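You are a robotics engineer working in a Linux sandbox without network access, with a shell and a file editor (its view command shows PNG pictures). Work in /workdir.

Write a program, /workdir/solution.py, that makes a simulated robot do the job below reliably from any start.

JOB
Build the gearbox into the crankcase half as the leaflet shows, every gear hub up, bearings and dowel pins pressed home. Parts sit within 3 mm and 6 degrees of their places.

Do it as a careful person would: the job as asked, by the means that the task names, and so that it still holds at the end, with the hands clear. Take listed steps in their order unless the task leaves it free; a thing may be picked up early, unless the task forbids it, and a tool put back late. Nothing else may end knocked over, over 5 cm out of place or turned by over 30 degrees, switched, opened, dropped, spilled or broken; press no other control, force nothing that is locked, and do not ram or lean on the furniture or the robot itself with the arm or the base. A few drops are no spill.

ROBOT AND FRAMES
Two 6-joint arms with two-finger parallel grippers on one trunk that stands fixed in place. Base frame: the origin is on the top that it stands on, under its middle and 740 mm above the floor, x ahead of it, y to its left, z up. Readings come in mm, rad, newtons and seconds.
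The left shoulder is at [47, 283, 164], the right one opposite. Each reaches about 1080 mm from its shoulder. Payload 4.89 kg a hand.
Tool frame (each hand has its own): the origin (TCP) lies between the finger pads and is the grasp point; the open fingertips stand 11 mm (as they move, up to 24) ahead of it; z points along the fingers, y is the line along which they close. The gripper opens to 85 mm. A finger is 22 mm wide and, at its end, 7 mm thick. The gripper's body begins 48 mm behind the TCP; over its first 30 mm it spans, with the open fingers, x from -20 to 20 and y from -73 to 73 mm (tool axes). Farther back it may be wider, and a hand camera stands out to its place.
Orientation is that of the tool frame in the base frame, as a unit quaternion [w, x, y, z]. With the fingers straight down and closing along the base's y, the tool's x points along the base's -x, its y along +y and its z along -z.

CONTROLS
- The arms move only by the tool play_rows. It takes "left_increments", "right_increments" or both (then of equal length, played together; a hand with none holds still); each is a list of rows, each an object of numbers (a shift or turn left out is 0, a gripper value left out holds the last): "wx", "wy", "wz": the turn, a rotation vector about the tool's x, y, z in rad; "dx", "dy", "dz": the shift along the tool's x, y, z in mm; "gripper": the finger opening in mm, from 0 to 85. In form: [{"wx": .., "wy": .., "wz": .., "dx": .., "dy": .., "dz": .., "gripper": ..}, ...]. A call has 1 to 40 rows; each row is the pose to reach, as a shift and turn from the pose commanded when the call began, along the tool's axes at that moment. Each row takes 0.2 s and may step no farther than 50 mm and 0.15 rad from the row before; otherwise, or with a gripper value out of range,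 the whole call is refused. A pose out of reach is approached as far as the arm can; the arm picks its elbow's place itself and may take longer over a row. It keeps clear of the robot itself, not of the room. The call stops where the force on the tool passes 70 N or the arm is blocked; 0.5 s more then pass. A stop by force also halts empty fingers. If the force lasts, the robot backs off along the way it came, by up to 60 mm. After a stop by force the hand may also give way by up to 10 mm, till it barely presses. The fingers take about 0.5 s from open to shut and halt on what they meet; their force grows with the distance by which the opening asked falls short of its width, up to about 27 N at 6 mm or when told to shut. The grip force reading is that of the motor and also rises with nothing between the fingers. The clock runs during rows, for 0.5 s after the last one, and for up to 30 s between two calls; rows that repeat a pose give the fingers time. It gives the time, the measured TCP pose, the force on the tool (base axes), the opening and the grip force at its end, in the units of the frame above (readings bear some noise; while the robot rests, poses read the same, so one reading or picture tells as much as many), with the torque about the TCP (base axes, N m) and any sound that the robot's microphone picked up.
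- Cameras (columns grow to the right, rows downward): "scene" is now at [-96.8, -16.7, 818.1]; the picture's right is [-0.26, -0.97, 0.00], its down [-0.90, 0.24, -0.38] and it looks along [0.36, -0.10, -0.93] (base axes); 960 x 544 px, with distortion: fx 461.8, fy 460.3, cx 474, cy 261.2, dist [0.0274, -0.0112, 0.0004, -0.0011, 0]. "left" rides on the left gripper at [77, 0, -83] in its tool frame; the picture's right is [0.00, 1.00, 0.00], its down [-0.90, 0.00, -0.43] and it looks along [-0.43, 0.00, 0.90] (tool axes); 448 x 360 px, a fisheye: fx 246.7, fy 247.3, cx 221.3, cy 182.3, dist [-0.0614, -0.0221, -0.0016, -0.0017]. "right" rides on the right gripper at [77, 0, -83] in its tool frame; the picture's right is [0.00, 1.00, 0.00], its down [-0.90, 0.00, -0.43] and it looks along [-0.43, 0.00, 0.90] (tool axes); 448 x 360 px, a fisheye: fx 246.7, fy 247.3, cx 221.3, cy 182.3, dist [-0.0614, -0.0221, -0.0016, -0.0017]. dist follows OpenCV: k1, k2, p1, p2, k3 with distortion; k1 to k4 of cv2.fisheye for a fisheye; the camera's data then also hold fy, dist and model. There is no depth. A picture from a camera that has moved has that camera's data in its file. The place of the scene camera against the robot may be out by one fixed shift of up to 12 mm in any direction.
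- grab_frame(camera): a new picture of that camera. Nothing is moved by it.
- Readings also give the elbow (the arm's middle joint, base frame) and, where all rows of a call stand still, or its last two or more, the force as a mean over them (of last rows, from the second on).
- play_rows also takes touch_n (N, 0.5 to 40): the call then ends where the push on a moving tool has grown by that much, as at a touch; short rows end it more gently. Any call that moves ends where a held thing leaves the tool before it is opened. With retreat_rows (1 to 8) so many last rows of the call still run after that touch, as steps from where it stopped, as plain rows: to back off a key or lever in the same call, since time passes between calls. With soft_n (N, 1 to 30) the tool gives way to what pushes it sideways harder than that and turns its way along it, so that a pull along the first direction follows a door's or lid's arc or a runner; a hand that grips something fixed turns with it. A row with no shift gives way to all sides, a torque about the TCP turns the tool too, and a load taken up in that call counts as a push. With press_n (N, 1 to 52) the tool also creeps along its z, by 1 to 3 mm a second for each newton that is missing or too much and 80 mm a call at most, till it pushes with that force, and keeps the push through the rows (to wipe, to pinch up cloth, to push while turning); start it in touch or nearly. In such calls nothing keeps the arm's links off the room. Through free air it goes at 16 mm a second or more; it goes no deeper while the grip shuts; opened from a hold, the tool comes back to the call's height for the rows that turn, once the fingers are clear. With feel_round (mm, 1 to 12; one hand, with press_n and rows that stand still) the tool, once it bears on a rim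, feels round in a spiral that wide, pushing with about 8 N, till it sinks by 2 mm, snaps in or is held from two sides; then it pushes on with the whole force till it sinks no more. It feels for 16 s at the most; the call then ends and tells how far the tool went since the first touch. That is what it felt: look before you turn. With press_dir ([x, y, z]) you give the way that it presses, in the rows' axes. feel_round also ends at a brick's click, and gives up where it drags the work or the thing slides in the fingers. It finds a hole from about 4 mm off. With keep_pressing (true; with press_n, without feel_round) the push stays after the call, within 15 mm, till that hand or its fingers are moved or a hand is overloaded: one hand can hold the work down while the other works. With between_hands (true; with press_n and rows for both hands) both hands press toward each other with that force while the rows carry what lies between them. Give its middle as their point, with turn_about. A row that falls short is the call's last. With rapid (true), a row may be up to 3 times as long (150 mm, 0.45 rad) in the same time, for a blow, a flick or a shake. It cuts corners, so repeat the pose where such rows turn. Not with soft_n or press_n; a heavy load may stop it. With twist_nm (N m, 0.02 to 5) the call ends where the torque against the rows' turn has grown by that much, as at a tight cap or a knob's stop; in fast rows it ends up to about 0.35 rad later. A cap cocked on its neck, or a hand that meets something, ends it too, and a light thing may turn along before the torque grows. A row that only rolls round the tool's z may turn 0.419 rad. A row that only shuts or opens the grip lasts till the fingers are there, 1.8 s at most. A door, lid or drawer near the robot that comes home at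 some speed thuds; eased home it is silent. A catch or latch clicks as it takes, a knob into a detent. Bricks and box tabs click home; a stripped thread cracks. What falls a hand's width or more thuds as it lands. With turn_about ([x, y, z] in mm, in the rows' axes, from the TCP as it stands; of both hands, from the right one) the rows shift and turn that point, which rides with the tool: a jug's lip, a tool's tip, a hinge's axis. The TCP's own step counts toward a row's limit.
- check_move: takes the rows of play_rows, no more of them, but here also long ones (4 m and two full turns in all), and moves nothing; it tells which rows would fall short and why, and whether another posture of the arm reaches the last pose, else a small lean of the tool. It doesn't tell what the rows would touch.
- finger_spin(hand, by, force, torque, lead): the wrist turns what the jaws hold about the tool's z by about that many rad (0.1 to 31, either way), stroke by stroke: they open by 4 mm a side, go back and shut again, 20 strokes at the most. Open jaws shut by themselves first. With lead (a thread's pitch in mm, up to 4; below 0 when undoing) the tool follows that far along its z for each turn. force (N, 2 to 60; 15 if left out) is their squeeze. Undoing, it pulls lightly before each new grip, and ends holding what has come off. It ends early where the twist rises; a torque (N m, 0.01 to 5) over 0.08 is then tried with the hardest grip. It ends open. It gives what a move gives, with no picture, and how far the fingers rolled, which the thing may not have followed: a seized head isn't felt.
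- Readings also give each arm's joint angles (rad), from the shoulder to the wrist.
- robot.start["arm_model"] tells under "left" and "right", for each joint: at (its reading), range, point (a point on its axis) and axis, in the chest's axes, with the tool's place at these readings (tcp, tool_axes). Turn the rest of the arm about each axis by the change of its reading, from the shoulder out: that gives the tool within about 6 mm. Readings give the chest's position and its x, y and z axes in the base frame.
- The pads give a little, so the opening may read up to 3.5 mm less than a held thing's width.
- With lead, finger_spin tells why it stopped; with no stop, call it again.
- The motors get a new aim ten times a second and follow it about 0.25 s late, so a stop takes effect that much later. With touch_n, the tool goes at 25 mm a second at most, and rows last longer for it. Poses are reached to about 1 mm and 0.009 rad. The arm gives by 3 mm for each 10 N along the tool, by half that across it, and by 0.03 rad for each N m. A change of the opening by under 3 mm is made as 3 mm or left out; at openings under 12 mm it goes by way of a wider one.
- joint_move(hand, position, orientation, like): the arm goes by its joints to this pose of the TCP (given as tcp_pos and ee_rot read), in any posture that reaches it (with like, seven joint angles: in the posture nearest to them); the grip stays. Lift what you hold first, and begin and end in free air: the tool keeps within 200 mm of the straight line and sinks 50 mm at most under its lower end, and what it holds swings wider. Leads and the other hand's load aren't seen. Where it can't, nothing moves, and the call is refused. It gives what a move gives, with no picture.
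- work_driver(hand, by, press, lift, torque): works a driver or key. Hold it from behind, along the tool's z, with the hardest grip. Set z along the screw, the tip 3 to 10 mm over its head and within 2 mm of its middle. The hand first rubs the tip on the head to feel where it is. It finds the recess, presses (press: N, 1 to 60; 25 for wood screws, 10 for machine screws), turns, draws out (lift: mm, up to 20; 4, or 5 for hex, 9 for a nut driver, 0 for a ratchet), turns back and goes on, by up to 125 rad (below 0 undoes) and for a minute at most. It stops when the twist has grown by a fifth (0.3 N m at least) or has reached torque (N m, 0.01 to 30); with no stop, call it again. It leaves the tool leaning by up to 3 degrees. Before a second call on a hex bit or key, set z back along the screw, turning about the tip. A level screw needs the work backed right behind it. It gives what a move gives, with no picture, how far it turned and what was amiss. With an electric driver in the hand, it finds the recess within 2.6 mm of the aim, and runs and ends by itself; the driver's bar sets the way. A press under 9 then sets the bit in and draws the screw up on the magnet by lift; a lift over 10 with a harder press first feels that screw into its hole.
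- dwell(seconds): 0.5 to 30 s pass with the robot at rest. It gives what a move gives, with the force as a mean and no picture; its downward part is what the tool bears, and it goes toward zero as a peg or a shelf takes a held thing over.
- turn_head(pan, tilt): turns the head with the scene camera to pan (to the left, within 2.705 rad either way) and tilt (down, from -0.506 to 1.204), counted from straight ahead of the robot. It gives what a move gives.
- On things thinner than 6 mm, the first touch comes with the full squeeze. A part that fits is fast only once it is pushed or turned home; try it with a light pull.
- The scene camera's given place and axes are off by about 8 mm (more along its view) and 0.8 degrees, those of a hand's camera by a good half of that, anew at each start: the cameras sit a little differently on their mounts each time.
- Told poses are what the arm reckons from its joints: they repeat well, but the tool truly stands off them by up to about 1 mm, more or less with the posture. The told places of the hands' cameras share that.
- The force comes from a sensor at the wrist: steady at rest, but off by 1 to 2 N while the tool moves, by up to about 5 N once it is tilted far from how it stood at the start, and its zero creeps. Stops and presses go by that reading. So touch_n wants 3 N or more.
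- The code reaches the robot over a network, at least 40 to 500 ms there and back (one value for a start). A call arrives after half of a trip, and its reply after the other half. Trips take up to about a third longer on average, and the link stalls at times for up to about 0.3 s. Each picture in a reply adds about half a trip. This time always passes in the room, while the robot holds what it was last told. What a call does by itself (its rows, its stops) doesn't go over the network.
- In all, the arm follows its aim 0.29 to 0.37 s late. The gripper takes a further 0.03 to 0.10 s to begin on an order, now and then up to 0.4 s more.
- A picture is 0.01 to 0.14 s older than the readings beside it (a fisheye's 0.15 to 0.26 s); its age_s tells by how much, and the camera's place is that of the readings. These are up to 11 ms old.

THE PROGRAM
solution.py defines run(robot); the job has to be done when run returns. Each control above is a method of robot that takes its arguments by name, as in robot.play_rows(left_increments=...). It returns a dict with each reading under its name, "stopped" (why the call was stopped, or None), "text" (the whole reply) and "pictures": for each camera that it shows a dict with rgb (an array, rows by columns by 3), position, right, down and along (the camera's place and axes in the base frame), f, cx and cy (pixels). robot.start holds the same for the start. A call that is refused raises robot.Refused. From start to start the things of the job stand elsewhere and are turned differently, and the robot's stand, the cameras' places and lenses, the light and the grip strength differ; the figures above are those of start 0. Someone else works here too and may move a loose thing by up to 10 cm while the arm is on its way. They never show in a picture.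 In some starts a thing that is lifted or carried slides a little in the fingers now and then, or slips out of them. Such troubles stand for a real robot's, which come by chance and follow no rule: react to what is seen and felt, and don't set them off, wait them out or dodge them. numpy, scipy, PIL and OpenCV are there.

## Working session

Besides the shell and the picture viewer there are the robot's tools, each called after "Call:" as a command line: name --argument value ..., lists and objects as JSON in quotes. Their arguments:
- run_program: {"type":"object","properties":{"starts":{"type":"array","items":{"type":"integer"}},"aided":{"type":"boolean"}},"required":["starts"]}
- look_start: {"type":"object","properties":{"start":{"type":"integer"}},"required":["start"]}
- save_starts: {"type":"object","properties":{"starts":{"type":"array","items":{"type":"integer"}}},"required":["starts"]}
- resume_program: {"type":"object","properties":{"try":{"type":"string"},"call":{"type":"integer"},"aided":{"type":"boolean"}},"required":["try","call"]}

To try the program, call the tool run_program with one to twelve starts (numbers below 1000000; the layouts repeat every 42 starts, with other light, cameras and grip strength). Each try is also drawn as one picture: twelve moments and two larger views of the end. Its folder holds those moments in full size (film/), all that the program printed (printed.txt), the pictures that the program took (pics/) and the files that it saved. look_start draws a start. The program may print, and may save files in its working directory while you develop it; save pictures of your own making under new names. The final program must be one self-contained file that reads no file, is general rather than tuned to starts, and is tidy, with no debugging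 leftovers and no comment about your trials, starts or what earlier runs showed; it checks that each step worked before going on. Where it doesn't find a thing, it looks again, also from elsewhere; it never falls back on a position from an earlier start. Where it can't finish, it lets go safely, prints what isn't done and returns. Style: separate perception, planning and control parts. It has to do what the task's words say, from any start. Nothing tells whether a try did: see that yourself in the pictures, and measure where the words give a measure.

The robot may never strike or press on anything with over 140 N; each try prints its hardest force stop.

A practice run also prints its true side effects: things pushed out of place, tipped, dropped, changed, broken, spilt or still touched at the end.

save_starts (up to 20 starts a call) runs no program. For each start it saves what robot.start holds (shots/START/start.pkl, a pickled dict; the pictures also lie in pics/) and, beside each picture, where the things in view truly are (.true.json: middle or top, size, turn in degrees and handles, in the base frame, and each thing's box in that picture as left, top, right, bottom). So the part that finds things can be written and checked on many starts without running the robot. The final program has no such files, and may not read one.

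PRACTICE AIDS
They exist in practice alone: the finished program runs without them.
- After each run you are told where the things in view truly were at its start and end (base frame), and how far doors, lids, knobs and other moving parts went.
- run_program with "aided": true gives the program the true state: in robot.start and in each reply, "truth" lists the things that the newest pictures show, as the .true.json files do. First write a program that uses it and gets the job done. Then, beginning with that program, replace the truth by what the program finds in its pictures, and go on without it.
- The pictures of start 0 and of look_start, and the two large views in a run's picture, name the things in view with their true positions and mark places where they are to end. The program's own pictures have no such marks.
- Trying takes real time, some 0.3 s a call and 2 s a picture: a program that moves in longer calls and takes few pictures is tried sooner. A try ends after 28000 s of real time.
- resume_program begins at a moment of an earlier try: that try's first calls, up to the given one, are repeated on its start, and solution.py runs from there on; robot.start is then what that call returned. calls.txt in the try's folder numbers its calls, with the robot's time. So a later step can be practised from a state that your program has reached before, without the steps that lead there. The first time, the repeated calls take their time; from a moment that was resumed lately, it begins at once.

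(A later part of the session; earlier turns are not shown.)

```bash
cd /workdir && cat src/h_job.py
```

```text
# ======================================================================================
# The job
# ======================================================================================

class Job:
    """Ties seeing, planning and moving together, step by step of the leaflet."""

    def __init__(self, robot):
        self.robot = robot
        self.arms = {hand: Arm(robot, hand) for hand in HANDS}
        self.cases = {}         # the crankcase's pose as each arm reckons it
        self.resting = None     # the pose in which the held part lay on the table
        self.room = self.planner = None

    # ---- getting about

    def go_to(self, hand, posture, grip=None):
        """Bring an arm to a posture, by another route if it is blocked."""
        arm, idle = self.arms[hand], self.arms[other(hand)].posture
        if travel_between(arm.posture, posture) < 0.5:
            return grip is None or arm.set_grip(grip)
        for _ in range(3):
            route = self.planner.route(hand, arm.posture, posture, idle, max(arm.width, grip or 0), arm.held)
            with suppress(Blocked):
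                return arm.follow(route, grip)
            self.planner.shunned.append((hand, arm.blocked))
            if travel_between(arm.blocked, posture) < 30:
                break
        raise NoWay(f"the {hand} arm does not get there")

    def travel(self, hand, tool, grip=None, also=()):
        """Bring a hand to a pose, with the other arm parked where it lets it pass that and the further poses."""
        for idle in self.planner.idle_postures(hand, [tool, *also], self.arms[other(hand)].posture):
            try:
                self.go_to(other(hand), idle)
                return self.go_to(hand, posture_of(hand, tool), grip)
            except NoWay:
                continue
        raise NoWay(f"the {hand} arm has no way there")

    def withdraw(self, arm):
        """Rise till the hand is free."""
        lift, slant = self.planner.way_up(arm.hand, arm.aim, arm.width, arm.held)
        if lift > 1:
            with suppress(Blocked):
                arm.rise(lift, slant)

    def park(self, hand):
        swing = self.arms[hand].posture[0]
        for posture in sorted(self.planner.parked[hand], key=lambda posture: abs(posture[0] - swing)):
            try:
                return self.go_to(hand, posture)
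            except NoWay:
                continue

    # ---- looking

    def picture(self, camera):
        """A new picture with the robot's own parts marked out."""
        picture = Picture(self.robot.grab_frame(camera=camera)["pictures"][camera])
        if camera in HANDS:
            picture.correct(self.arms[camera].mount)
        margin = 8 if camera in HANDS else 22
        for hand, arm in self.arms.items():
            centres, radii = Body(hand, posture_of(hand, arm.pose)).balls(0, 7 if hand == camera else 13)
            picture.hide(centres, radii + margin)
            if hand == camera:
                picture.hide(*finger_balls(arm.pose, arm.width))
        centres, radii = mast_balls()
        picture.hide(centres, radii + margin - 8)
        return picture

    def overview(self):
        """A picture from the head, with the arms out of the way, lined up with the crankcase."""
        for hand in HANDS:
            self.park(hand)
        picture, case = self.picture("scene"), self.room.case
        score, seen = find_rim(picture, case.p, 40, [case.yaw], 1.0)
        if score > RIM_MATCH:
            picture.pose = picture.pose.moved(case.p - seen.p)
        return picture

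    def find_case(self):
        """Find the crankcase and the leaflet from the head, turning it as far as is needed."""
        for arm in self.arms.values():
            arm.follow([arm.posture, FOLDED])
        for camera, pan in (("scene", None), ("scene", 0.0), ("scene", 0.8), ("scene", -0.8), ("left", None), ("right", None)):
            if pan is not None:
                self.robot.turn_head(pan=pan, tilt=1.1)
            score, case = find_rim(self.picture(camera), (250, 50), (200, 480), np.arange(-21, 22, 3) * DEG, 2.0)
            if score > RIM_MATCH:
                break
        else:
            raise Trouble("the crankcase is not to be seen")
        self.room = Room(case)
        self.robot.turn_head(pan=float(np.arctan2(case.p[1], case.p[0] + 300)), tilt=1.15)
        self.planner = Planner(self.room)
        picture = self.overview()
        score, leaflet = find_leaflet(picture, self.room)
        if score > 0.35:
            self.room.leaflet_from_case, self.room.leaflet_half = case.inverse() @ leaflet, LEAFLET_HALF + 10

    def calibrate_hand(self, hand):
        """Look at the crankcase from all round, to learn the hand camera's error. Returns the pictures."""
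        pictures = []
        for count in (5, 4):
            for tool in self.planner.views_round(hand, self.room.case.apply(CASE_MIDDLE), count):
                try:
                    self.travel(hand, tool)
                    pictures.append(self.picture(hand))
                except Trouble:
                    continue
            try:
                self.arms[hand].mount, self.cases[hand] = calibrate(pictures, self.room.case)
            except Trouble:
                continue
            self.room.case = self.cases[hand]
            self.planner.hands.append(hand)
            return [picture.correct(self.arms[hand].mount) for picture in pictures]
        return []

    def expected(self):
        """The kinds of all parts that should be lying on the table."""
        return [step.kind for step in LEAFLET if step not in self.room.built] + [BLOCK]

    def survey(self, pictures, kinds, near=None):
        """Look over the table till there is no doubt where parts of these kinds lie, or nothing is left to look at."""
        room = self.room
        grid = room.table_grid(20.0)
        points = grid.points()
        promise = np.exp(-norm(points - (room.case.p if near is None else near)) / 250)     # of a look at each cell
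        promise *= room.on_table(points) & (norm(points - room.case.p) > 90) & (room.leaflet_distance(points) > 0)
        for _ in range(20):
            room.loose = take_stock(pictures, room, self.expected())
            for picture in pictures:
                promise[open_table(picture, room, grid, 1.6)] *= 0.02
            targets = [part.middle for part in room.loose if part.kind in kinds and not part.sure and part.pixel > 1.2
                       and promise.flat[np.argmin(norm(points - part.middle))] > 0]
            if any(kinds.count(kind) > sum(part.kind is kind for part in room.loose) for kind in kinds):
                targets.append(points.reshape(-1, 3)[np.argmax(blur(promise, 3) * (promise > 0))])
            if not targets:
                return
            promise[norm((points - targets[0])[..., :2]) < 45] = 0
            pictures = self.look_at(at_height(targets[0], 0))

    def look_at(self, target):
        """A close picture of a spot on the table, as a list that is empty if no hand gets there."""
        postures = {hand: arm.posture for hand, arm in self.arms.items()}
        for hand, tool in self.planner.views_of_table(target, postures)[:9:3]:
            try:
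                self.travel(hand, tool, 85.0)
                return [self.picture(hand)]
            except Trouble:
                continue
        return []

    def prepare(self):
        self.find_case()
        pictures = []
        for hand in HANDS:
            pictures += self.calibrate_hand(hand)
            self.park(hand)
        if not self.planner.hands:
            raise Trouble("neither hand's camera gets a good view of the crankcase")
        self.survey(pictures + [self.overview()], [step.kind for step in LEAFLET])

    # ---- taking a part

    def home_in(self, arm, part, grasp, slant):
        """Come down over a part, looking at it and at its neighbours. Returns the grasp as the part truly lies."""
        room, kind = self.room, part.kind
        way = [hover(grasp, lift, slant) for lift in np.linspace(LOOK_LIFTS[0], 0, 5)]
        self.travel(arm.hand, way[0], opening_for(part), also=way)
        for lift, reach in zip(LOOK_LIFTS, (22.0, 8.0)):
            if lift < LOOK_LIFTS[0]:
                arm.line(hover(grasp, lift, slant), 15.0)
            picture = self.picture(arm.hand)
            found = recognise(picture, part, reach)
            room.loose.remove(part)
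            if found is None:
                room.loose = take_stock([picture], room, self.expected())
                raise Elsewhere(f"the {kind.name} is not where it was")
            turn = wrap(found.yaw - part.yaw) if kind.jaws or part.lying else 0.0
            alike = found.lying == part.lying and abs(turn) < 25 * DEG
            grasp = Pose(found.middle, rot(2, turn)) @ grasp.moved(-part.middle)
            part.pose, part.score, part.pixel = found.pose, found.score, found.pixel
            room.loose = take_stock([picture], room, self.expected(), [part])
            arm_gap, hand_gap = self.planner.grasp_gaps(arm.hand, part, grasp[None], slant)
            if not alike or arm_gap < -10 or hand_gap < 0.3:
                raise Elsewhere(f"the {kind.name} lies otherwise than thought")
        arm.settle(hover(grasp, LOOK_LIFTS[-1], slant))
        return grasp

    def take(self, part, move):
        """Pick a part up. Where the fingertips come close to its face or to the table, they feel for it first."""
        arm, kind = self.arms[move.hand], part.kind
        grasp, error = self.home_in(arm, part, move.grasp, move.slant), 0.0
        arm.tare()
        arm.shift(grasp.p + 4 * UP - hover(grasp, LOOK_LIFTS[-1], move.slant).p, 5.0, touch_n=4)
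        if arm.pose.p[2] > grasp.p[2] + 5.2:
            raise Trouble(f"the fingers met something beside the {kind.name}")
        if kind.taken_by_hub or kind is DOWEL and part.lying:
            gap = TABLE_GAP if kind is DOWEL else 0.3
            arm.shift(-8 * UP, 1.5, None if kind is DOWEL else kind.grip + 4, touch_n=3)
            error = arm.pose.p[2] + gap - grasp.p[2]
            arm.shift((gap + 0.1 + max(arm.push[2], 0) * GIVE[2]) * UP)
        else:
            arm.shift(-4 * UP, 1.5, touch_n=3)
        if arm.pose.p[2] > grasp.p[2] + 2.5:
            raise Trouble(f"the fingers met something beside the {kind.name}")
        arm.set_grip(0)
        self.room.loose.remove(part)
        askew = 10.0 if kind is DOWEL and part.lying and move.goal.R[2, 2] < 0.5 else 0.0   # no harm if only shifted
        if not -2.5 < arm.width - kind.grip < 2.5 + askew:
            arm.set_grip(min(max(opening_for(part), arm.width + 6), 85.0))
            raise Trouble(f"the grip on the {kind.name} is not right")
        arm.held = held_as(part, arm.pose.moved(-error * UP))
        self.resting = arm.pose.moved(-error * UP) @ arm.held.pose
        arm.rise(LOOK_LIFTS[0], move.slant)

    def set_down(self, arm, goal):
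        """Put the held part on the table at this pose."""
        tool, kind = goal @ arm.held.pose.inverse(), arm.held.kind
        self.travel(arm.hand, tool.moved(LOOK_LIFTS[0] * UP), also=[tool])
        arm.tare()
        if arm.line(tool.moved(5 * UP), 5.0, touch_n=4):
            arm.shift(-7 * UP, 1.0, touch_n=3)
        arm.lean(0)
        arm.let_go(10)
        self.room.loose.append(Part(kind, goal, 0.7, 1.0))
        self.withdraw(arm)

    def put_back(self, arm):
        """Put the held part on a free spot, the way up that it was taken; failing that, straight down."""
        part = Part(arm.held.kind, self.resting)
        for spot in self.planner.open_spots(part) + [at_height(part.middle, 0)]:
            for goal in self.planner.set_downs(arm.hand, part, arm.held, self.resting, spot)[:2]:
                try:
                    return self.set_down(arm, goal)
                except NoWay:
                    continue
        arm.tare()
        arm.shift((arm.held.kind.radius - arm.pose.p[2]) * UP, 3.0, touch_n=3)
        arm.let_go(10)
        self.withdraw(arm)

    # ---- fitting a part

    def carry_over(self, step, move):
        """Bring the held part over its place, just above where it enters, and line it up by the rim."""
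        arm, kind = self.arms[move.hand], step.kind
        tool_at = lambda z: move.goal.moved((z - move.goal.p[2]) * UP) @ arm.held.pose.inverse()
        self.travel(arm.hand, tool_at(TRAVEL_FLOOR + 3 if kind is DOWEL else SHAFT_TOP + 12),
                    also=[tool_at(move.goal.p[2])])
        arm.tare()
        if not arm.line(tool_at(max(step.entry, SHAFT_TOP * bool(kind.jaws)) + 8), 5.0, touch_n=6):
            arm.shift(6 * UP)
        case = refit_case(self.picture(arm.hand), self.cases[arm.hand])
        seat = Pose(case.apply(at_height(step.place, 0)), rot(2, case.yaw + step.yaw) if kind.jaws else move.goal.R)
        arm.settle(Pose(at_height(seat.p, arm.foot), seat.R) @ arm.held.pose.inverse())
        arm.tare()

    def lower(self, step, arm, end):
        """Work the held part down from its entry till its foot is at this height, and let it go."""
        kind = step.kind
        through = {"gear": SHOULDER - 10, "dowel": step.entry - 4.5}.get(kind.family, step.entry - 7)
        if arm.foot > through and not arm.thread(through):
            raise Trouble(f"the {kind.name} does not go into its place")
        if kind.jaws:
            if not arm.swing_home(step.seat):
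                raise Trouble(f"the {kind.name}'s jaws do not pass the hub")
        elif not arm.sink(end - (end < step.seat + 1), 8, 5.0 if kind.family == "gear" else 2.0):
            arm.lean(12)
        arm.lean(0)
        arm.let_go(8)

    def reach_top(self, step, arm):
        """Set a hand's fingertips on top of a part in its place. Returns that arm."""
        width = 2 * step.kind.bore + (6 if step.pressed else 4) if step.kind.bore else 0.0
        for hand, tool in self.planner.presses(step, width, arm.hand, arm.aim)[:4]:
            if hand == arm.hand and norm(to_rotvec(arm.aim.R.T @ tool.R)) < 0.05:
                tool = Pose(at_height(arm.aim.p, tool.p[2]), arm.aim.R)
                arm.line(tool.moved(max(20, arm.aim.p[2] - tool.p[2]) * UP), 15.0)
                arm.set_grip(width)
            else:
                self.withdraw(arm)
                try:
                    self.travel(hand, tool.moved((self.room.safe_height(tool.p) + 4 - step.top) * UP), width, [tool])
                except NoWay:
                    continue
                arm = self.arms[hand]
                case = refit_case(self.picture(hand), self.cases[hand])
                tool = Pose(at_height(case.apply(at_height(step.place, 0)), tool.p[2]), tool.R)
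                arm.settle(Pose(at_height(tool.p, arm.pose.p[2]), tool.R))
            arm.tare()
            if arm.shift((tool.p[2] + 4 - arm.aim.p[2]) * UP, 5.0, touch_n=4):
                arm.shift(-11 * UP, 1.5, touch_n=4)
            return arm
        raise Trouble(f"no hand gets at the {step.kind.name}'s place")

    def is_home(self, step, arm):
        """Feel whether a part sits in its place, pressing it home if need be. Returns False if it is not there."""
        for force in (42, 55, 55):
            arm = self.reach_top(step, arm)
            snaps, proud = arm.snaps, arm.tips - step.top
            if proud < -4.5:
                return False
            if step.pressed or proud > 2.2:
                arm.press(force if step.pressed else 20)
                proud = arm.tips - step.top
            if (arm.snaps > snaps or proud < 0.4 and force > 42) if step.pressed else proud < 2.2:
                return True
            if step.kind.jaws or step.kind.taken_by_hub:
                self.rework(step, arm, proud)
        raise Stuck(f"the {step.kind.name} does not go home")

    def rework(self, step, arm, proud):
        """Take hold again of a gear or fork that stands proud on its shaft, and work it down once more."""
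        kind = step.kind
        arm.shift(8 * UP, 5.0)
        arm.set_grip(kind.grip + 8)
        arm.tare()
        arm.shift((step.seat + proud + kind.grip_z + 1 - arm.tips) * UP, 2.0, touch_n=3)
        arm.set_grip(0)
        if abs(arm.width - kind.grip) > 2.5:
            return arm.set_grip(kind.grip + 8)
        arm.held = Part(kind, arm.pose.inverse() @ self.room.seat(step, step.seat + proud))
        arm.shift(2 * UP)
        arm.tare()
        try:
            self.lower(step, arm, max(step.seat, 37.0))
        except Trouble:
            arm.held = None
            arm.set_grip(kind.grip + 8)

    def fit(self, step, move):
        arm = self.arms[move.hand]
        try:
            self.carry_over(step, move)
            self.lower(step, arm, move.goal.p[2])
        except Slipped:
            if norm((arm.pose @ move.held.pose).p[:2] - move.goal.p[:2]) > 15:
                raise
        if not self.is_home(step, arm):
            raise Slipped(f"the {step.kind.name} is not in its place")
        self.room.built.append(step)

    # ---- the steps

    def choose(self, step, failed, near):
        """A part for this step and the best move with it that has not failed yet."""
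        for looked in (False, True):
            if looked:
                self.survey([self.overview()], [step.kind], near)
            choices = [(part, self.planner.best_move(part, step, failed))
                       for part in self.room.loose if part.kind is step.kind]
            if any(move for _, move in choices):
                return min(choices, key=lambda choice: choice[1].cost if choice[1] else np.inf)
        found = any(part.kind is step.kind for part in self.room.loose)
        raise Trouble(f"the {step.kind.name} is {'out of reach' if found else 'not to be found'}")

    def clear_hands(self):
        """Get both hands up, and empty."""
        for arm in self.arms.values():
            self.withdraw(arm)
            if arm.held:
                self.put_back(arm)

    def do_step(self, step):
        failed, near = [], None
        for _ in range(12):
            part, move = self.choose(step, failed, near)
            near, self.planner.shunned = part.middle, []
            try:
                self.take(part, move)
                if move.fits:
                    self.fit(step, move)
                    return self.clear_hands()
                self.set_down(self.arms[move.hand], move.goal)
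            except Stuck:
                raise
            except Trouble as trouble:
                print(f"{trouble}; trying again")
                if isinstance(trouble, Slipped):
                    near = at_height(self.arms[move.hand].pose.p, 0)
                elif not isinstance(trouble, Elsewhere):
                    failed.append(move)
                self.clear_hands()
        raise Trouble(f"the {step.kind.name} could not be fitted")

    def finish(self):
        """Leave the hands empty and clear of the work."""
        if self.planner:
            self.clear_hands()
            for hand in HANDS:
                self.park(hand)


def run(robot):
    job = Job(robot)
    try:
        job.prepare()
        for step in LEAFLET:
            job.do_step(step)
    except Trouble as trouble:
        print(f"Stopped: {trouble}.")
    try:
        job.finish()
    except Trouble as trouble:
        print(f"The hands are not parked: {trouble}.")
    undone = [step.kind.name for step in LEAFLET if not job.room or step not in job.room.built]
    print("Not done: " + ", ".join(undone) if undone else "The gearbox is built.")
```

```bash
cd /workdir && cat src/c_picture.py src/d_parts.py
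```

```text
# ======================================================================================
# Perception
# ======================================================================================

# From the logarithms of red, green and blue to brightness, greenness and warmth.
SHADES = np.array([[0.3, 0.5, 0.2], [-1.0, 2.0, -1.0], [1.0, 0.0, -1.0]], np.float32).T


class Picture:
    """A picture with its camera: maps points of the room to pixels."""

    def __init__(self, data):
        self.rgb = np.asarray(data["rgb"], np.float32)
        self.focal = np.array([data["f"], data.get("fy", data["f"])], float)
        self.centre = np.array([data["cx"], data["cy"]], float)
        self.dist = np.array(data.get("dist", np.zeros(5)), float)
        self.fisheye = data.get("model") == "fisheye"
        u, _, v = np.linalg.svd(np.array([data["right"], data["down"], data["along"]], float).T)
        self.told = self.pose = Pose(np.array(data["position"], float), u @ v)
        self.shades = np.log(self.rgb + 12) @ SHADES
        self.usable = np.ones(self.rgb.shape[:2], np.uint8)
        if self.fisheye:
            rows, columns = np.indices(self.usable.shape)
            outer = np.hypot(columns - self.centre[0], rows - self.centre[1]) > 0.92 * self.centre[0]
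            self.usable[outer & (blur(self.rgb.max(2), 1) < 9)] = 0
            self.usable = cv2.erode(self.usable, np.ones((9, 9), np.uint8))

    @cached_property
    def colours(self):
        return colour_maps(self)

    def correct(self, mount):
        """Allow for the camera's error on its mount: a shift and a turn in its own axes."""
        self.pose = self.told @ Pose(mount[:3], from_rotvec(mount[3:]))
        return self

    def project(self, points):
        local = (np.asarray(points, float) - self.pose.p) @ self.pose.R
        x, y, z, k = local[..., 0], local[..., 1], local[..., 2], self.dist
        if self.fisheye:
            radius = np.hypot(x, y) + 1e-9
            angle = np.minimum(np.arctan2(radius, z), 1.35)
            a2 = angle ** 2
            scale = angle * (1 + a2 * (k[0] + a2 * (k[1] + a2 * (k[2] + a2 * k[3])))) / radius
            u, v = x * scale, y * scale
        else:
            z = np.maximum(z, np.hypot(x, y) / 1.6 + 1e-9)
            x, y = x / z, y / z
            r2 = x * x + y * y
            gain = 1 + r2 * (k[0] + r2 * (k[1] + r2 * k[4]))
            u = x * gain + 2 * k[2] * x * y + k[3] * (r2 + 2 * x * x)
            v = y * gain + k[2] * (r2 + 2 * y * y) + 2 * k[3] * x * y
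        return np.stack([u, v], -1) * self.focal + self.centre

    def sample(self, image, points, how=cv2.INTER_LINEAR):
        """Values of an image of this picture's size at an (n, m, 3) array of points."""
        return cv2.remap(image, self.project(points).astype(np.float32), None, how)

    def pixel_size(self, points):
        """About how many mm of a level face one pixel spans at these points."""
        rays = points - self.pose.p
        return norm(rays) ** 1.5 / np.sqrt(np.maximum(-rays[..., 2], 1)) / self.focal[0]

    def sees(self, points):
        return self.sample(self.usable, points, cv2.INTER_NEAREST) > 0

    def hide(self, centres, radii):
        """Mark what these balls cover as not to be used."""
        rays = centres - self.pose.p
        far = norm(rays)
        rays, spread = rays / far[:, None], np.arcsin(np.minimum(radii / far, 1))
        ahead = (np.arccos(rays @ self.pose.R[:, 2]) - spread < 1.1) & (radii < 0.9 * far)
        across = np.cross(rays, self.pose.R[:, 0] + 0.01)
        across /= norm(across)[:, None]
        rings = circle(1.0, 12)[:, :2] @ np.stack([across, np.cross(rays, across)], 1)
        rings = rays[:, None] * np.cos(spread)[:, None, None] + rings * np.sin(spread)[:, None, None]
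        for ring in self.project(self.pose.p + 100 * rings[ahead]):
            cv2.fillConvexPoly(self.usable, cv2.convexHull(ring.astype(np.int32)), 0)

    def onto_level(self, points, z=0.0):
        """Where points appear on the level plane at height z."""
        eye = self.pose.p
        rays = np.asarray(points, float) - eye
        return eye + rays * (z - eye[2]) / np.minimum(rays[..., 2:], -1.0)


def blur(image, sigma):
    return cv2.GaussianBlur(image, (0, 0), sigma)


def peak(scores):
    """The highest score of a map and its place, between cells."""
    row, column = np.unravel_index(np.argmax(scores), scores.shape)
    place = np.array([column, row], float)
    for axis, line in enumerate((scores[row, max(column - 1, 0):column + 2],
                                 scores[max(row - 1, 0):row + 2, column])):
        if len(line) == 3 and line[0] + line[2] < 2 * line[1]:
            place[axis] += 0.5 * (line[0] - line[2]) / (line[0] + line[2] - 2 * line[1])
    return float(scores[row, column]), place


def best_shift(picture, shapes, grid, reach):
    """The level shift, within reach, at which painted shapes of free colours explain most of a picture's edges.

    Returns the share that they explain, and the shift.
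    """
    cells = int(reach / grid.step)
    points = grid.widened(cells).points()
    seen = picture.sees(points).astype(np.float32)
    pixel, broad = picture.pixel_size(points[len(points) // 2, 0]) / grid.step, 2.5 / grid.step
    shades = picture.sample(picture.shades, points) * seen[..., None]
    shades = (shades - blur(shades, broad) / (blur(seen, broad)[..., None] + 1e-6)) * seen[..., None]
    masks = [blur(mask, 0.8 * pixel) for mask in grid.paint(shapes, max(label for label, _ in shapes))]
    masks = np.array([mask - blur(mask, broad) for mask in masks])
    inner = (slice(cells, -cells),) * 2
    flat = (masks * seen[inner]).reshape(len(masks), -1)
    unmix = np.linalg.inv(flat @ flat.T + 0.3 / grid.step ** 2 * np.eye(len(masks)))
    sums = np.array([[cv2.matchTemplate(shade, mask, cv2.TM_CCORR) for mask in masks] for shade in cv2.split(shades)])
    explained, place = peak(np.einsum("cixy,ij,cjxy->xy", sums, unmix, sums))
    return explained / (np.sum(shades[inner] ** 2) + 1e-6), at_height((place - cells) * grid.step, 0)


# ---- the crankcase

RIM_MATCH = 0.22    # the least score of a rim that is truly there


def rim_shapes(case):
    """The rim as seen from above: 1 its bright face, 2 the inside, 3 the bolt holes, 4 the dowel holes."""
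    discs = lambda label, places, radius: [(label, circle(radius)[:, :2] + place) for place in places]
    shapes = ([(1, rim_outline()), (2, rim_outline(RIM_WIDTH))] + discs(1, BOLT_HOLES, 6.6) + discs(1, DOWEL_HOLES, 9.5)
              + discs(3, BOLT_HOLES, 2.6) + discs(4, DOWEL_HOLES, 5.3))
    return [(label, outline @ case.R[:2, :2].T + case.p[:2]) for label, outline in shapes]


def find_rim(picture, middle, half, yaws, step):
    """How well the rim matches at best in one picture, and the crankcase's pose there."""
    ridges = lambda image: blur(image, 1.0 / step) - blur(image, 4.0 / step)
    grid = Grid(middle, np.add(half, 122), step, RIM_Z)
    points = grid.points()
    detail = ridges(np.log(picture.sample(picture.rgb.mean(2), points) + 8))
    detail = (np.tanh(detail / 0.06) * picture.sees(points)).astype(np.float32)
    best = (-1.0, None)
    for yaw in yaws:
        pattern = ridges(Grid((0, 0), 122, step).paint(rim_shapes(level_pose(0, 0, yaw)), 1)[0])
        score, place = peak(cv2.matchTemplate(detail, pattern / np.abs(pattern).sum(), cv2.TM_CCORR))
        if score > best[0]:
            best = (score, level_pose(*grid.place(*(place + len(pattern) // 2)), yaw))
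    return best


def find_bosses(picture, case, reach):
    """The rim's bosses near where this pose of the crankcase puts them: their places in the case and their pixels."""
    places, pixels, shapes = [], [], rim_shapes(case)
    for hole in BOLT_HOLES + DOWEL_HOLES:
        centre = case.apply(at_height(hole, RIM_Z))
        if picture.sees((centre + circle(7.0, 12))[None]).all():
            share, shift = best_shift(picture, shapes, Grid(centre, 11 if hole in DOWEL_HOLES else 9, 0.4, RIM_Z), reach)
            if share > 0.55 and np.abs(shift).max() < reach - 0.5:
                places.append(at_height(hole, RIM_Z))
                pixels.append(picture.project(centre + shift))
    return np.array(places), np.array(pixels)


def calibrate(pictures, case):
    """A hand camera's error on its mount and the crankcase's pose, from views of the rim all round."""
    rims = lambda mount: [find_rim(picture.correct(mount), case.p, 35, [case.yaw], 1.5) for picture in pictures]
    mount = max((np.r_[0, 0, depth, 0, 0, 0.0] for depth in range(-15, 16, 5)),
                key=lambda mount: sum(score for score, _ in rims(mount)))
    poses = [pose for _, pose in rims(mount)]
    for reach in (4.0, 2.5, 2.0):
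        seen = [(picture, *find_bosses(picture.correct(mount), pose, reach)) for picture, pose in zip(pictures, poses)]
        seen = [view for view in seen if len(view[1]) >= 3]
        if len(seen) < 3:
            raise Trouble("the crankcase's rim is not seen well enough")

        def errors(values):
            pose = level_pose(*values[6:])
            misses = [picture.correct(values[:6]).project(pose.apply(places)) - pixels
                      for picture, places, pixels in seen]
            return np.r_[np.concatenate(misses).ravel(), values[:3] / 10, values[3:6] / 0.015]

        fit = least_squares(errors, np.r_[mount, case.p[:2], case.yaw], loss="soft_l1", f_scale=0.5,
                            x_scale=[1, 1, 1, 0.005, 0.005, 0.005, 1, 1, 0.01])
        mount, case = fit.x[:6], level_pose(*fit.x[6:])
        poses = [case] * len(pictures)
    if np.median(np.abs(fit.fun)) > 0.7:
        raise Trouble("the views of the crankcase's rim disagree")
    return mount, case


def refit_case(picture, case):
    """The crankcase's pose as this one picture shows it, which takes out the arm's small errors."""
    places, pixels = find_bosses(picture, case, 3.0)
    if len(places) < 3:
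        return case
    errors = lambda values: np.r_[(picture.project((case @ level_pose(*values)).apply(places)) - pixels).ravel(),
                                  values / [6, 6, 0.01, 4]]
    fit = least_squares(errors, np.zeros(4), loss="soft_l1", f_scale=0.4, x_scale=[1, 1, 0.01, 1])
    return case @ level_pose(*fit.x)


# ---- the parts

AKIN = {"black": ["silver"], "metal": ["silver"], "silver": ["metal"]}      # faces that may show a colour too


def ramp(values, low, high):
    return np.clip((values - low) / (high - low), 0, 1)


def colour_maps(picture):
    """How surely each pixel is of each of the parts' colours, judged against the green table round it."""
    shades, usable = blur(picture.shades, 0.6), picture.usable > 0
    small = lambda image: cv2.resize(image, None, fx=0.25, fy=0.25, interpolation=cv2.INTER_AREA)
    spread = lambda image: cv2.resize(blur(image, 3) + 0.1 * blur(image, 14), usable.shape[::-1])
    greenish = usable & (shades[..., 1] > 0.17)
    table = np.median(shades[greenish], axis=0) if greenish.any() else np.zeros(3)
    for darkest in (-1.0, -0.35):
        bright, green, warm = np.moveaxis(shades - table, -1, 0)
        bare = (usable & (np.abs(green) < 0.11) & (np.abs(warm) < 0.2) & (bright > darkest)).astype(np.float32) + 1e-5
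        table = spread(small(shades * bare[..., None])) / spread(small(bare))[..., None]
    bright, green, warm = np.moveaxis(shades - table, -1, 0)
    grey, tinted = ramp(-green, 0.08, 0.2), ramp(warm, 0.22, 0.48)
    neutral = (1 - tinted) * ramp(warm, -0.4, -0.22)
    reddish = ramp(-green, 0.0, 0.12)
    glare = ramp(picture.rgb.min(2), 190, 240)
    return {"black": neutral * np.maximum(grey * ramp(-bright, -0.3, 0.1), ramp(-bright, 0.35, 0.7)),
            "silver": neutral * grey * ramp(bright, -0.4, 0.0),
            "metal": neutral * np.maximum(grey, ramp(-bright, 0.35, 0.7)),
            "orange": np.maximum(tinted * reddish, 0.6 * glare),
            "yellow": np.maximum(tinted * (1 - reddish), 0.6 * glare),
            "blue": grey * ramp(-warm, 0.2, 0.4)}


def faces(part):
    """What is seen of a part from above, from the bottom up: (colour or None, points, whether to take their hull)."""
    kind, colour = part.kind, part.kind.colour
    disc = lambda paint, radius, z: (paint, circle(radius) + z * UP, False)
    wall = lambda paint, radius, low, high: (paint, np.vstack([circle(radius) + z * UP for z in (low, high)]), True)
    radius, top = kind.radius, kind.height
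    if kind.family == "gear":
        hub = kind.slices[1][0]
        dark = colour if colour == "black" else None
        return [wall(None, radius + 0.8, 0, 10), wall(dark, radius - 1.4, 0, 10), disc(None, radius + 1.0, 10),
                disc(colour, radius - 1.0, 10), wall(dark, hub, 10, top), disc(colour, hub, top),
                disc(None if dark else "steel", kind.bore, top)]
    if kind.family == "bearing":
        ring = 0.22 * (radius - kind.bore)
        return [wall(None, radius, 0, top), disc("steel", radius, top), disc(colour, radius - ring, top),
                disc("steel", kind.bore + 1.3 * ring, top), disc("steel", kind.bore, top)]
    if kind.jaws:
        outer = kind.jaws + 5.3
        arc = lambda size, start, end: size * heading(np.linspace(start, end, 14)) + [FORK_REACH, 0, 0]
        root = np.pi - np.arcsin(6 / outer)
        half = np.vstack([[0, 6, 0], arc(outer, root, 80 * DEG), arc(kind.jaws, 80 * DEG, np.pi)])
        blade = np.vstack([half, half[::-1] @ MIRROR])
        return [(None, blade, False), (None, blade + FORK_BLADE / 2 * UP, False), (colour, blade + FORK_BLADE * UP, False),
                wall(None, radius, 0, top), disc(colour, radius, top), disc(None, kind.bore, top)]
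    if kind is DRUM:
        spigot, body, crown = kind.slices
        if part.lying:
            return [wall("silver", *spigot), wall("silver", *crown), wall("metal", *body)]
        star = circle(1.0, 48) * np.tile([15.2, 14.6, 11.0, 9.8, 9.4, 9.8, 11.0, 14.6], 6)[:, None] + top * UP
        return [wall(None, *spigot), wall("metal", *body), disc("metal", radius, body[2]), ("silver", star, False)]
    if kind is BLOCK:
        square = circle(kind.grip / np.sqrt(2), 4) @ rot(2, np.pi / 4)
        return [(None, np.vstack([square, square + top * UP]), True), (colour, square + top * UP, False),
                disc(None, kind.bore, top)]
    return [wall(None, radius, 0, top), wall(colour, radius - 1.2, 0, top)]


def face_level(part):
    """The height of a part's most telling face."""
    if part.lying:
        return part.middle[2]
    return part.pose.p[2] + (FORK_BLADE if part.kind.jaws else 10.0 if part.kind.family == "gear" else part.kind.height)


def outlines(picture, part, step):
    """A part's faces as the camera would see them: their colours, numbered outlines, and a grid round them."""
    level, paints, shapes = face_level(part), [], []
    for paint, points, hull in faces(part):
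        outline = picture.onto_level(part.pose.apply(points), level)[:, :2]
        paints.append(paint)
        shapes.append((len(paints), cv2.convexHull(outline.astype(np.float32))[:, 0] if hull else outline))
    points = np.vstack([outline for _, outline in shapes])
    return paints, shapes, Grid((points.min(0) + points.max(0)) / 2, np.ptp(points, axis=0) / 2 + 6, step, level)


def match_colours(picture, part, reach):
    """The part, shifted within reach to where its colours fit best and end at its outline; that fit is its score."""
    pixel = picture.pixel_size(part.middle)
    paints, shapes, grid = outlines(picture, part, float(np.clip(0.8 * pixel, 0.7, 1.4)))
    masks = grid.paint(shapes, len(paints))
    area = lambda *chosen: sum(mask for mask, paint in zip(masks, paints) if paint in chosen)
    cells = int(reach / grid.step) + 1
    points = grid.widened(cells).points()
    seen = picture.sees(points).astype(np.float32)
    total = lambda image, weights: cv2.matchTemplate(image, weights, cv2.TM_CCORR)
    colours = set(paints) & set(picture.colours)
    fit, in_view = 0.0, 1.0
    for colour in colours:
        own, allowed = area(colour), area(colour, None, *AKIN.get(colour, ()))
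        found = picture.sample(picture.colours[colour], points) * seen
        inside, outside = own * (1.04 - blur(own, 2.0 / grid.step)), (1 - allowed) * blur(allowed, 2.2 / grid.step)
        for sign, weights in ((1, inside), (-1, outside)):
            visible = total(seen, weights) + 1e-3
            fit = fit + sign * total(found, weights) / visible / len(colours)
            in_view = np.minimum(in_view, visible / (weights.sum() + 1e-3))
    score, place = peak(fit * ramp(in_view, 0.25, 0.6))
    return Part(part.kind, part.pose.moved(at_height((place - cells) * grid.step, 0)), score, pixel)


def resting(kind, middle, yaw=0.0, lying=False):
    """A part on the table with its middle over this point."""
    if lying:
        return Part(kind, lying_pose(kind, middle, yaw))
    return Part(kind, level_pose(*(at_height(middle, 0) - 24 * bool(kind.jaws) * heading(yaw))[:2], yaw))


def turned(part, angle):
    """The part turned about the upright through its middle."""
    return replace(part, pose=Pose(part.middle, rot(2, angle)) @ part.pose.moved(-part.middle))


def search(picture, kind, middle, reach):
    """The best match for a kind of part near a point, however it is turned."""
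    tries = []
    if kind is not DOWEL:
        tries += [resting(kind, middle, yaw) for yaw in TURNS[:max(kind.period // 10, 1)]]
    if kind in (DOWEL, DRUM):
        tries += [resting(kind, middle, yaw, lying=True) for yaw in TURNS[:18 if kind is DOWEL else 36:2]]
    best = max((match_colours(picture, part, reach) for part in tries), key=lambda part: part.score)
    if best.score < 0.15:
        return best
    ways = [best, turned(best, np.pi)] if kind is DRUM and best.lying else [best]
    return max((follow_up(picture, part, 6.0, 9 * DEG) for part in ways), key=lambda part: part.score)


def follow_up(picture, part, reach, swing):
    """The best match for a part near its present pose."""
    angles = np.linspace(-swing, swing, 2 * int(swing / (4 * DEG)) + 1) if part.shows_yaw else [0.0]
    return max((match_colours(picture, turned(part, angle), reach) for angle in angles), key=lambda part: part.score)


def sharpen(picture, part, reach=2.5):
    """The part's pose to a fraction of a pixel, from its edges; with the share of them that it explains as its score."""
    def shifted(part):
        _, shapes, grid = outlines(picture, part, 0.4)
        share, shift = best_shift(picture, shapes, grid, reach)
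        return replace(part, pose=part.pose.moved(shift), score=share)

    if part.shows_yaw:
        for swing in np.array([3.0, 1.0]) * (DEG if part.kind.jaws else 2.5 * DEG):
            tries = [shifted(turned(part, angle)) for angle in (-swing, 0, swing)]
            place = peak(np.array([[each.score for each in tries]]))[1][0]
            part = turned(tries[round(place)], (place - round(place)) * swing)
    return shifted(part)


def recognise(picture, part, reach):
    """The part as a close picture shows it near where it is thought to lie; None if it is not there."""
    kind = part.kind
    # A standing dowel looks much like a lying one, so it counts as standing only just where it was stood.
    found = match_colours(picture, part, 5.0) if kind is DOWEL and not part.lying else None
    if found is None or not found.sure:
        found = search(picture, kind, part.middle, reach)
    rivals = [search(picture, rival, found.middle, 5.0) for rival in KINDS
              if rival is not kind and rival.colour == kind.colour and rival.family in (kind.family, "block")]
    if found.score < max([0.48 if kind is DRUM else 0.4] + [rival.score for rival in rivals]):
        return None
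    found = replace(sharpen(picture, found), score=found.score)
    return turned(found, np.pi) if kind is DOWEL and found.lying and np.cos(found.yaw - part.yaw) < 0 else found


# ---- the table as a whole

def open_table(picture, room, grid, coarsest=3.6, covered=()):
    """The cells of a grid that a picture shows finely enough, hidden by neither robot, crankcase nor leaflet."""
    hulls = [cv2.convexHull(picture.onto_level(solid, grid.z)[:, :2].astype(np.float32))[:, 0] for solid in room.solids()]
    hulls += [picture.onto_level(circle(radius + 5, 16) + [x, y, z], grid.z)[:, :2]
              for part in covered for x, y, radius, top in part.columns() for z in np.linspace(0, top, 3)]
    hidden = grid.paint([(1, np.clip(hull, -3e4, 3e4)) for hull in hulls], 1)[0] > 0
    points = grid.points()
    return picture.sees(points) & (picture.pixel_size(points) < coarsest) & ~hidden & room.on_table(points)


def sightings(picture, room, kinds, known, coarsest):
    """Everything in a picture, beside the known parts, that may be a part of these kinds."""
    grid = room.table_grid(2.0)
    points, allowed, found = grid.points(), open_table(picture, room, grid, coarsest, known), []
    for colour in sorted({kind.colour for kind in kinds}):
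        patches = blur(picture.sample(picture.colours[colour], points) * allowed, 1.5 / grid.step) > 0.35
        for *corner, width, height, cells in cv2.connectedComponentsWithStats(patches.astype(np.uint8))[2][1:]:
            middle = grid.place(*(np.add(corner, (width / 2, height / 2)) - 0.5))
            size = max(width, height) * grid.step
            for kind in kinds:
                span = 2 * kind.radius + 45 * bool(kind.jaws)
                if kind.colour == colour and cells * grid.step ** 2 > 3 * span and 0.6 * span < size < 200:
                    found.append(search(picture, kind, middle, max(size - span, 0) / 2 + 8))
    return [part for part in found if part.score > 0.3]


def in_plain_view(picture, room, part):
    """Whether a picture shows both a part's place and its top."""
    grid = Grid(part.middle, part.kind.radius + 20 * bool(part.kind.jaws), 4.0, 8.0)
    tall = [each for each in room.loose if each.kind is DRUM and part.kind is not DRUM]
    top = np.array([circle(radius + 3, 12) + [x, y, z] for x, y, radius, z in part.columns()])
    return picture.sees(top).mean() > 0.8 and open_table(picture, room, grid, covered=tall).mean() > 0.7


def overlap(one, another):
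    """How deep two parts would reach into each other."""
    return max(a[2] + b[2] - np.hypot(a[0] - b[0], a[1] - b[1]) for a in one.columns() for b in another.columns())


def judged(pictures, room, part):
    """A part checked in the pictures that show its place best: the sharpest match, with their mean score."""
    finest = sorted(pictures, key=lambda picture: picture.pixel_size(part.middle))
    views = [picture for picture in finest if picture.pixel_size(part.middle) < max(1.2 * part.pixel, 1.5)
             and in_plain_view(picture, room, part)][:3]
    views = [follow_up(picture, part, 7.0 if part.pixel < 1.8 else 20.0, 8 * DEG) for picture in views] or [part]
    score = np.average([view.score for view in views], weights=[view.pixel ** -2 for view in views])
    return replace(max(views, key=lambda view: view.score ** 2 / view.pixel), score=score)


def likeliest(parts, kinds, known):
    """The known parts and the best of the others, one for each entry of kinds at most and no two in one place."""
    chosen = list(known)
    for part in sorted(parts, key=lambda part: -part.score - 0.25 * bool(part.kind.jaws)):
        if (part.score > 0.33 and kinds.count(part.kind) > sum(each.kind is part.kind for each in chosen)
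                and all(overlap(part, each) < 7 for each in chosen)):
            chosen.append(part)
    return chosen


def take_stock(pictures, room, kinds, known=()):
    """The loose parts, brought up to date with these pictures; the known ones are kept as they are."""
    parts = likeliest([judged(pictures, room, part) for part in room.loose if part not in known], kinds, known)
    for coarsest in (1.6, 3.6):
        for picture in pictures:
            sure = [part for part in parts if part.sure or part in known]
            wanted = [kind for kind in KINDS if kinds.count(kind) > sum(part.kind is kind for part in sure)]
            if wanted:
                seen = [judged(pictures, room, part) for part in sightings(picture, room, wanted, sure, coarsest)]
                parts = likeliest(parts + seen, kinds, known)
    return parts


def find_leaflet(picture, room):
    """How well the white margin along the leaflet's foot and sides matches at best, and the leaflet's pose there."""
    grid = Grid(room.leaflet.p, (140, 260), 2.0)
    points = grid.widened(70).points()
    white = picture.sample(picture.colours["silver"] * ramp(blur(picture.shades[..., 0], 0.6), 4.2, 4.8), points)
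    best = (-1.0, None)
    for yaw in np.arange(-12, 12.1, 1.5) * DEG:
        pose = room.leaflet @ level_pose(0, 0, yaw)
        sheet = lambda out: picture.onto_level(pose.apply(
            [(x, side * (LEAFLET_HALF + out), LEAFLET_SLOPE * max(x, 0))
             for x, side in ((-out, 1), (40, 1), (40, -1), (-out, -1))]))
        beside, margin, _ = grid.paint([(1, sheet(8)), (2, sheet(0)), (3, sheet(-8))], 3)
        pattern = margin / margin.sum() - beside / beside.sum()
        score, place = peak(cv2.matchTemplate(white * picture.sees(points), pattern, cv2.TM_CCORR))
        if score > best[0]:
            best = (score, pose.moved(at_height((place - 70) * grid.step, 0)))
    return best
```

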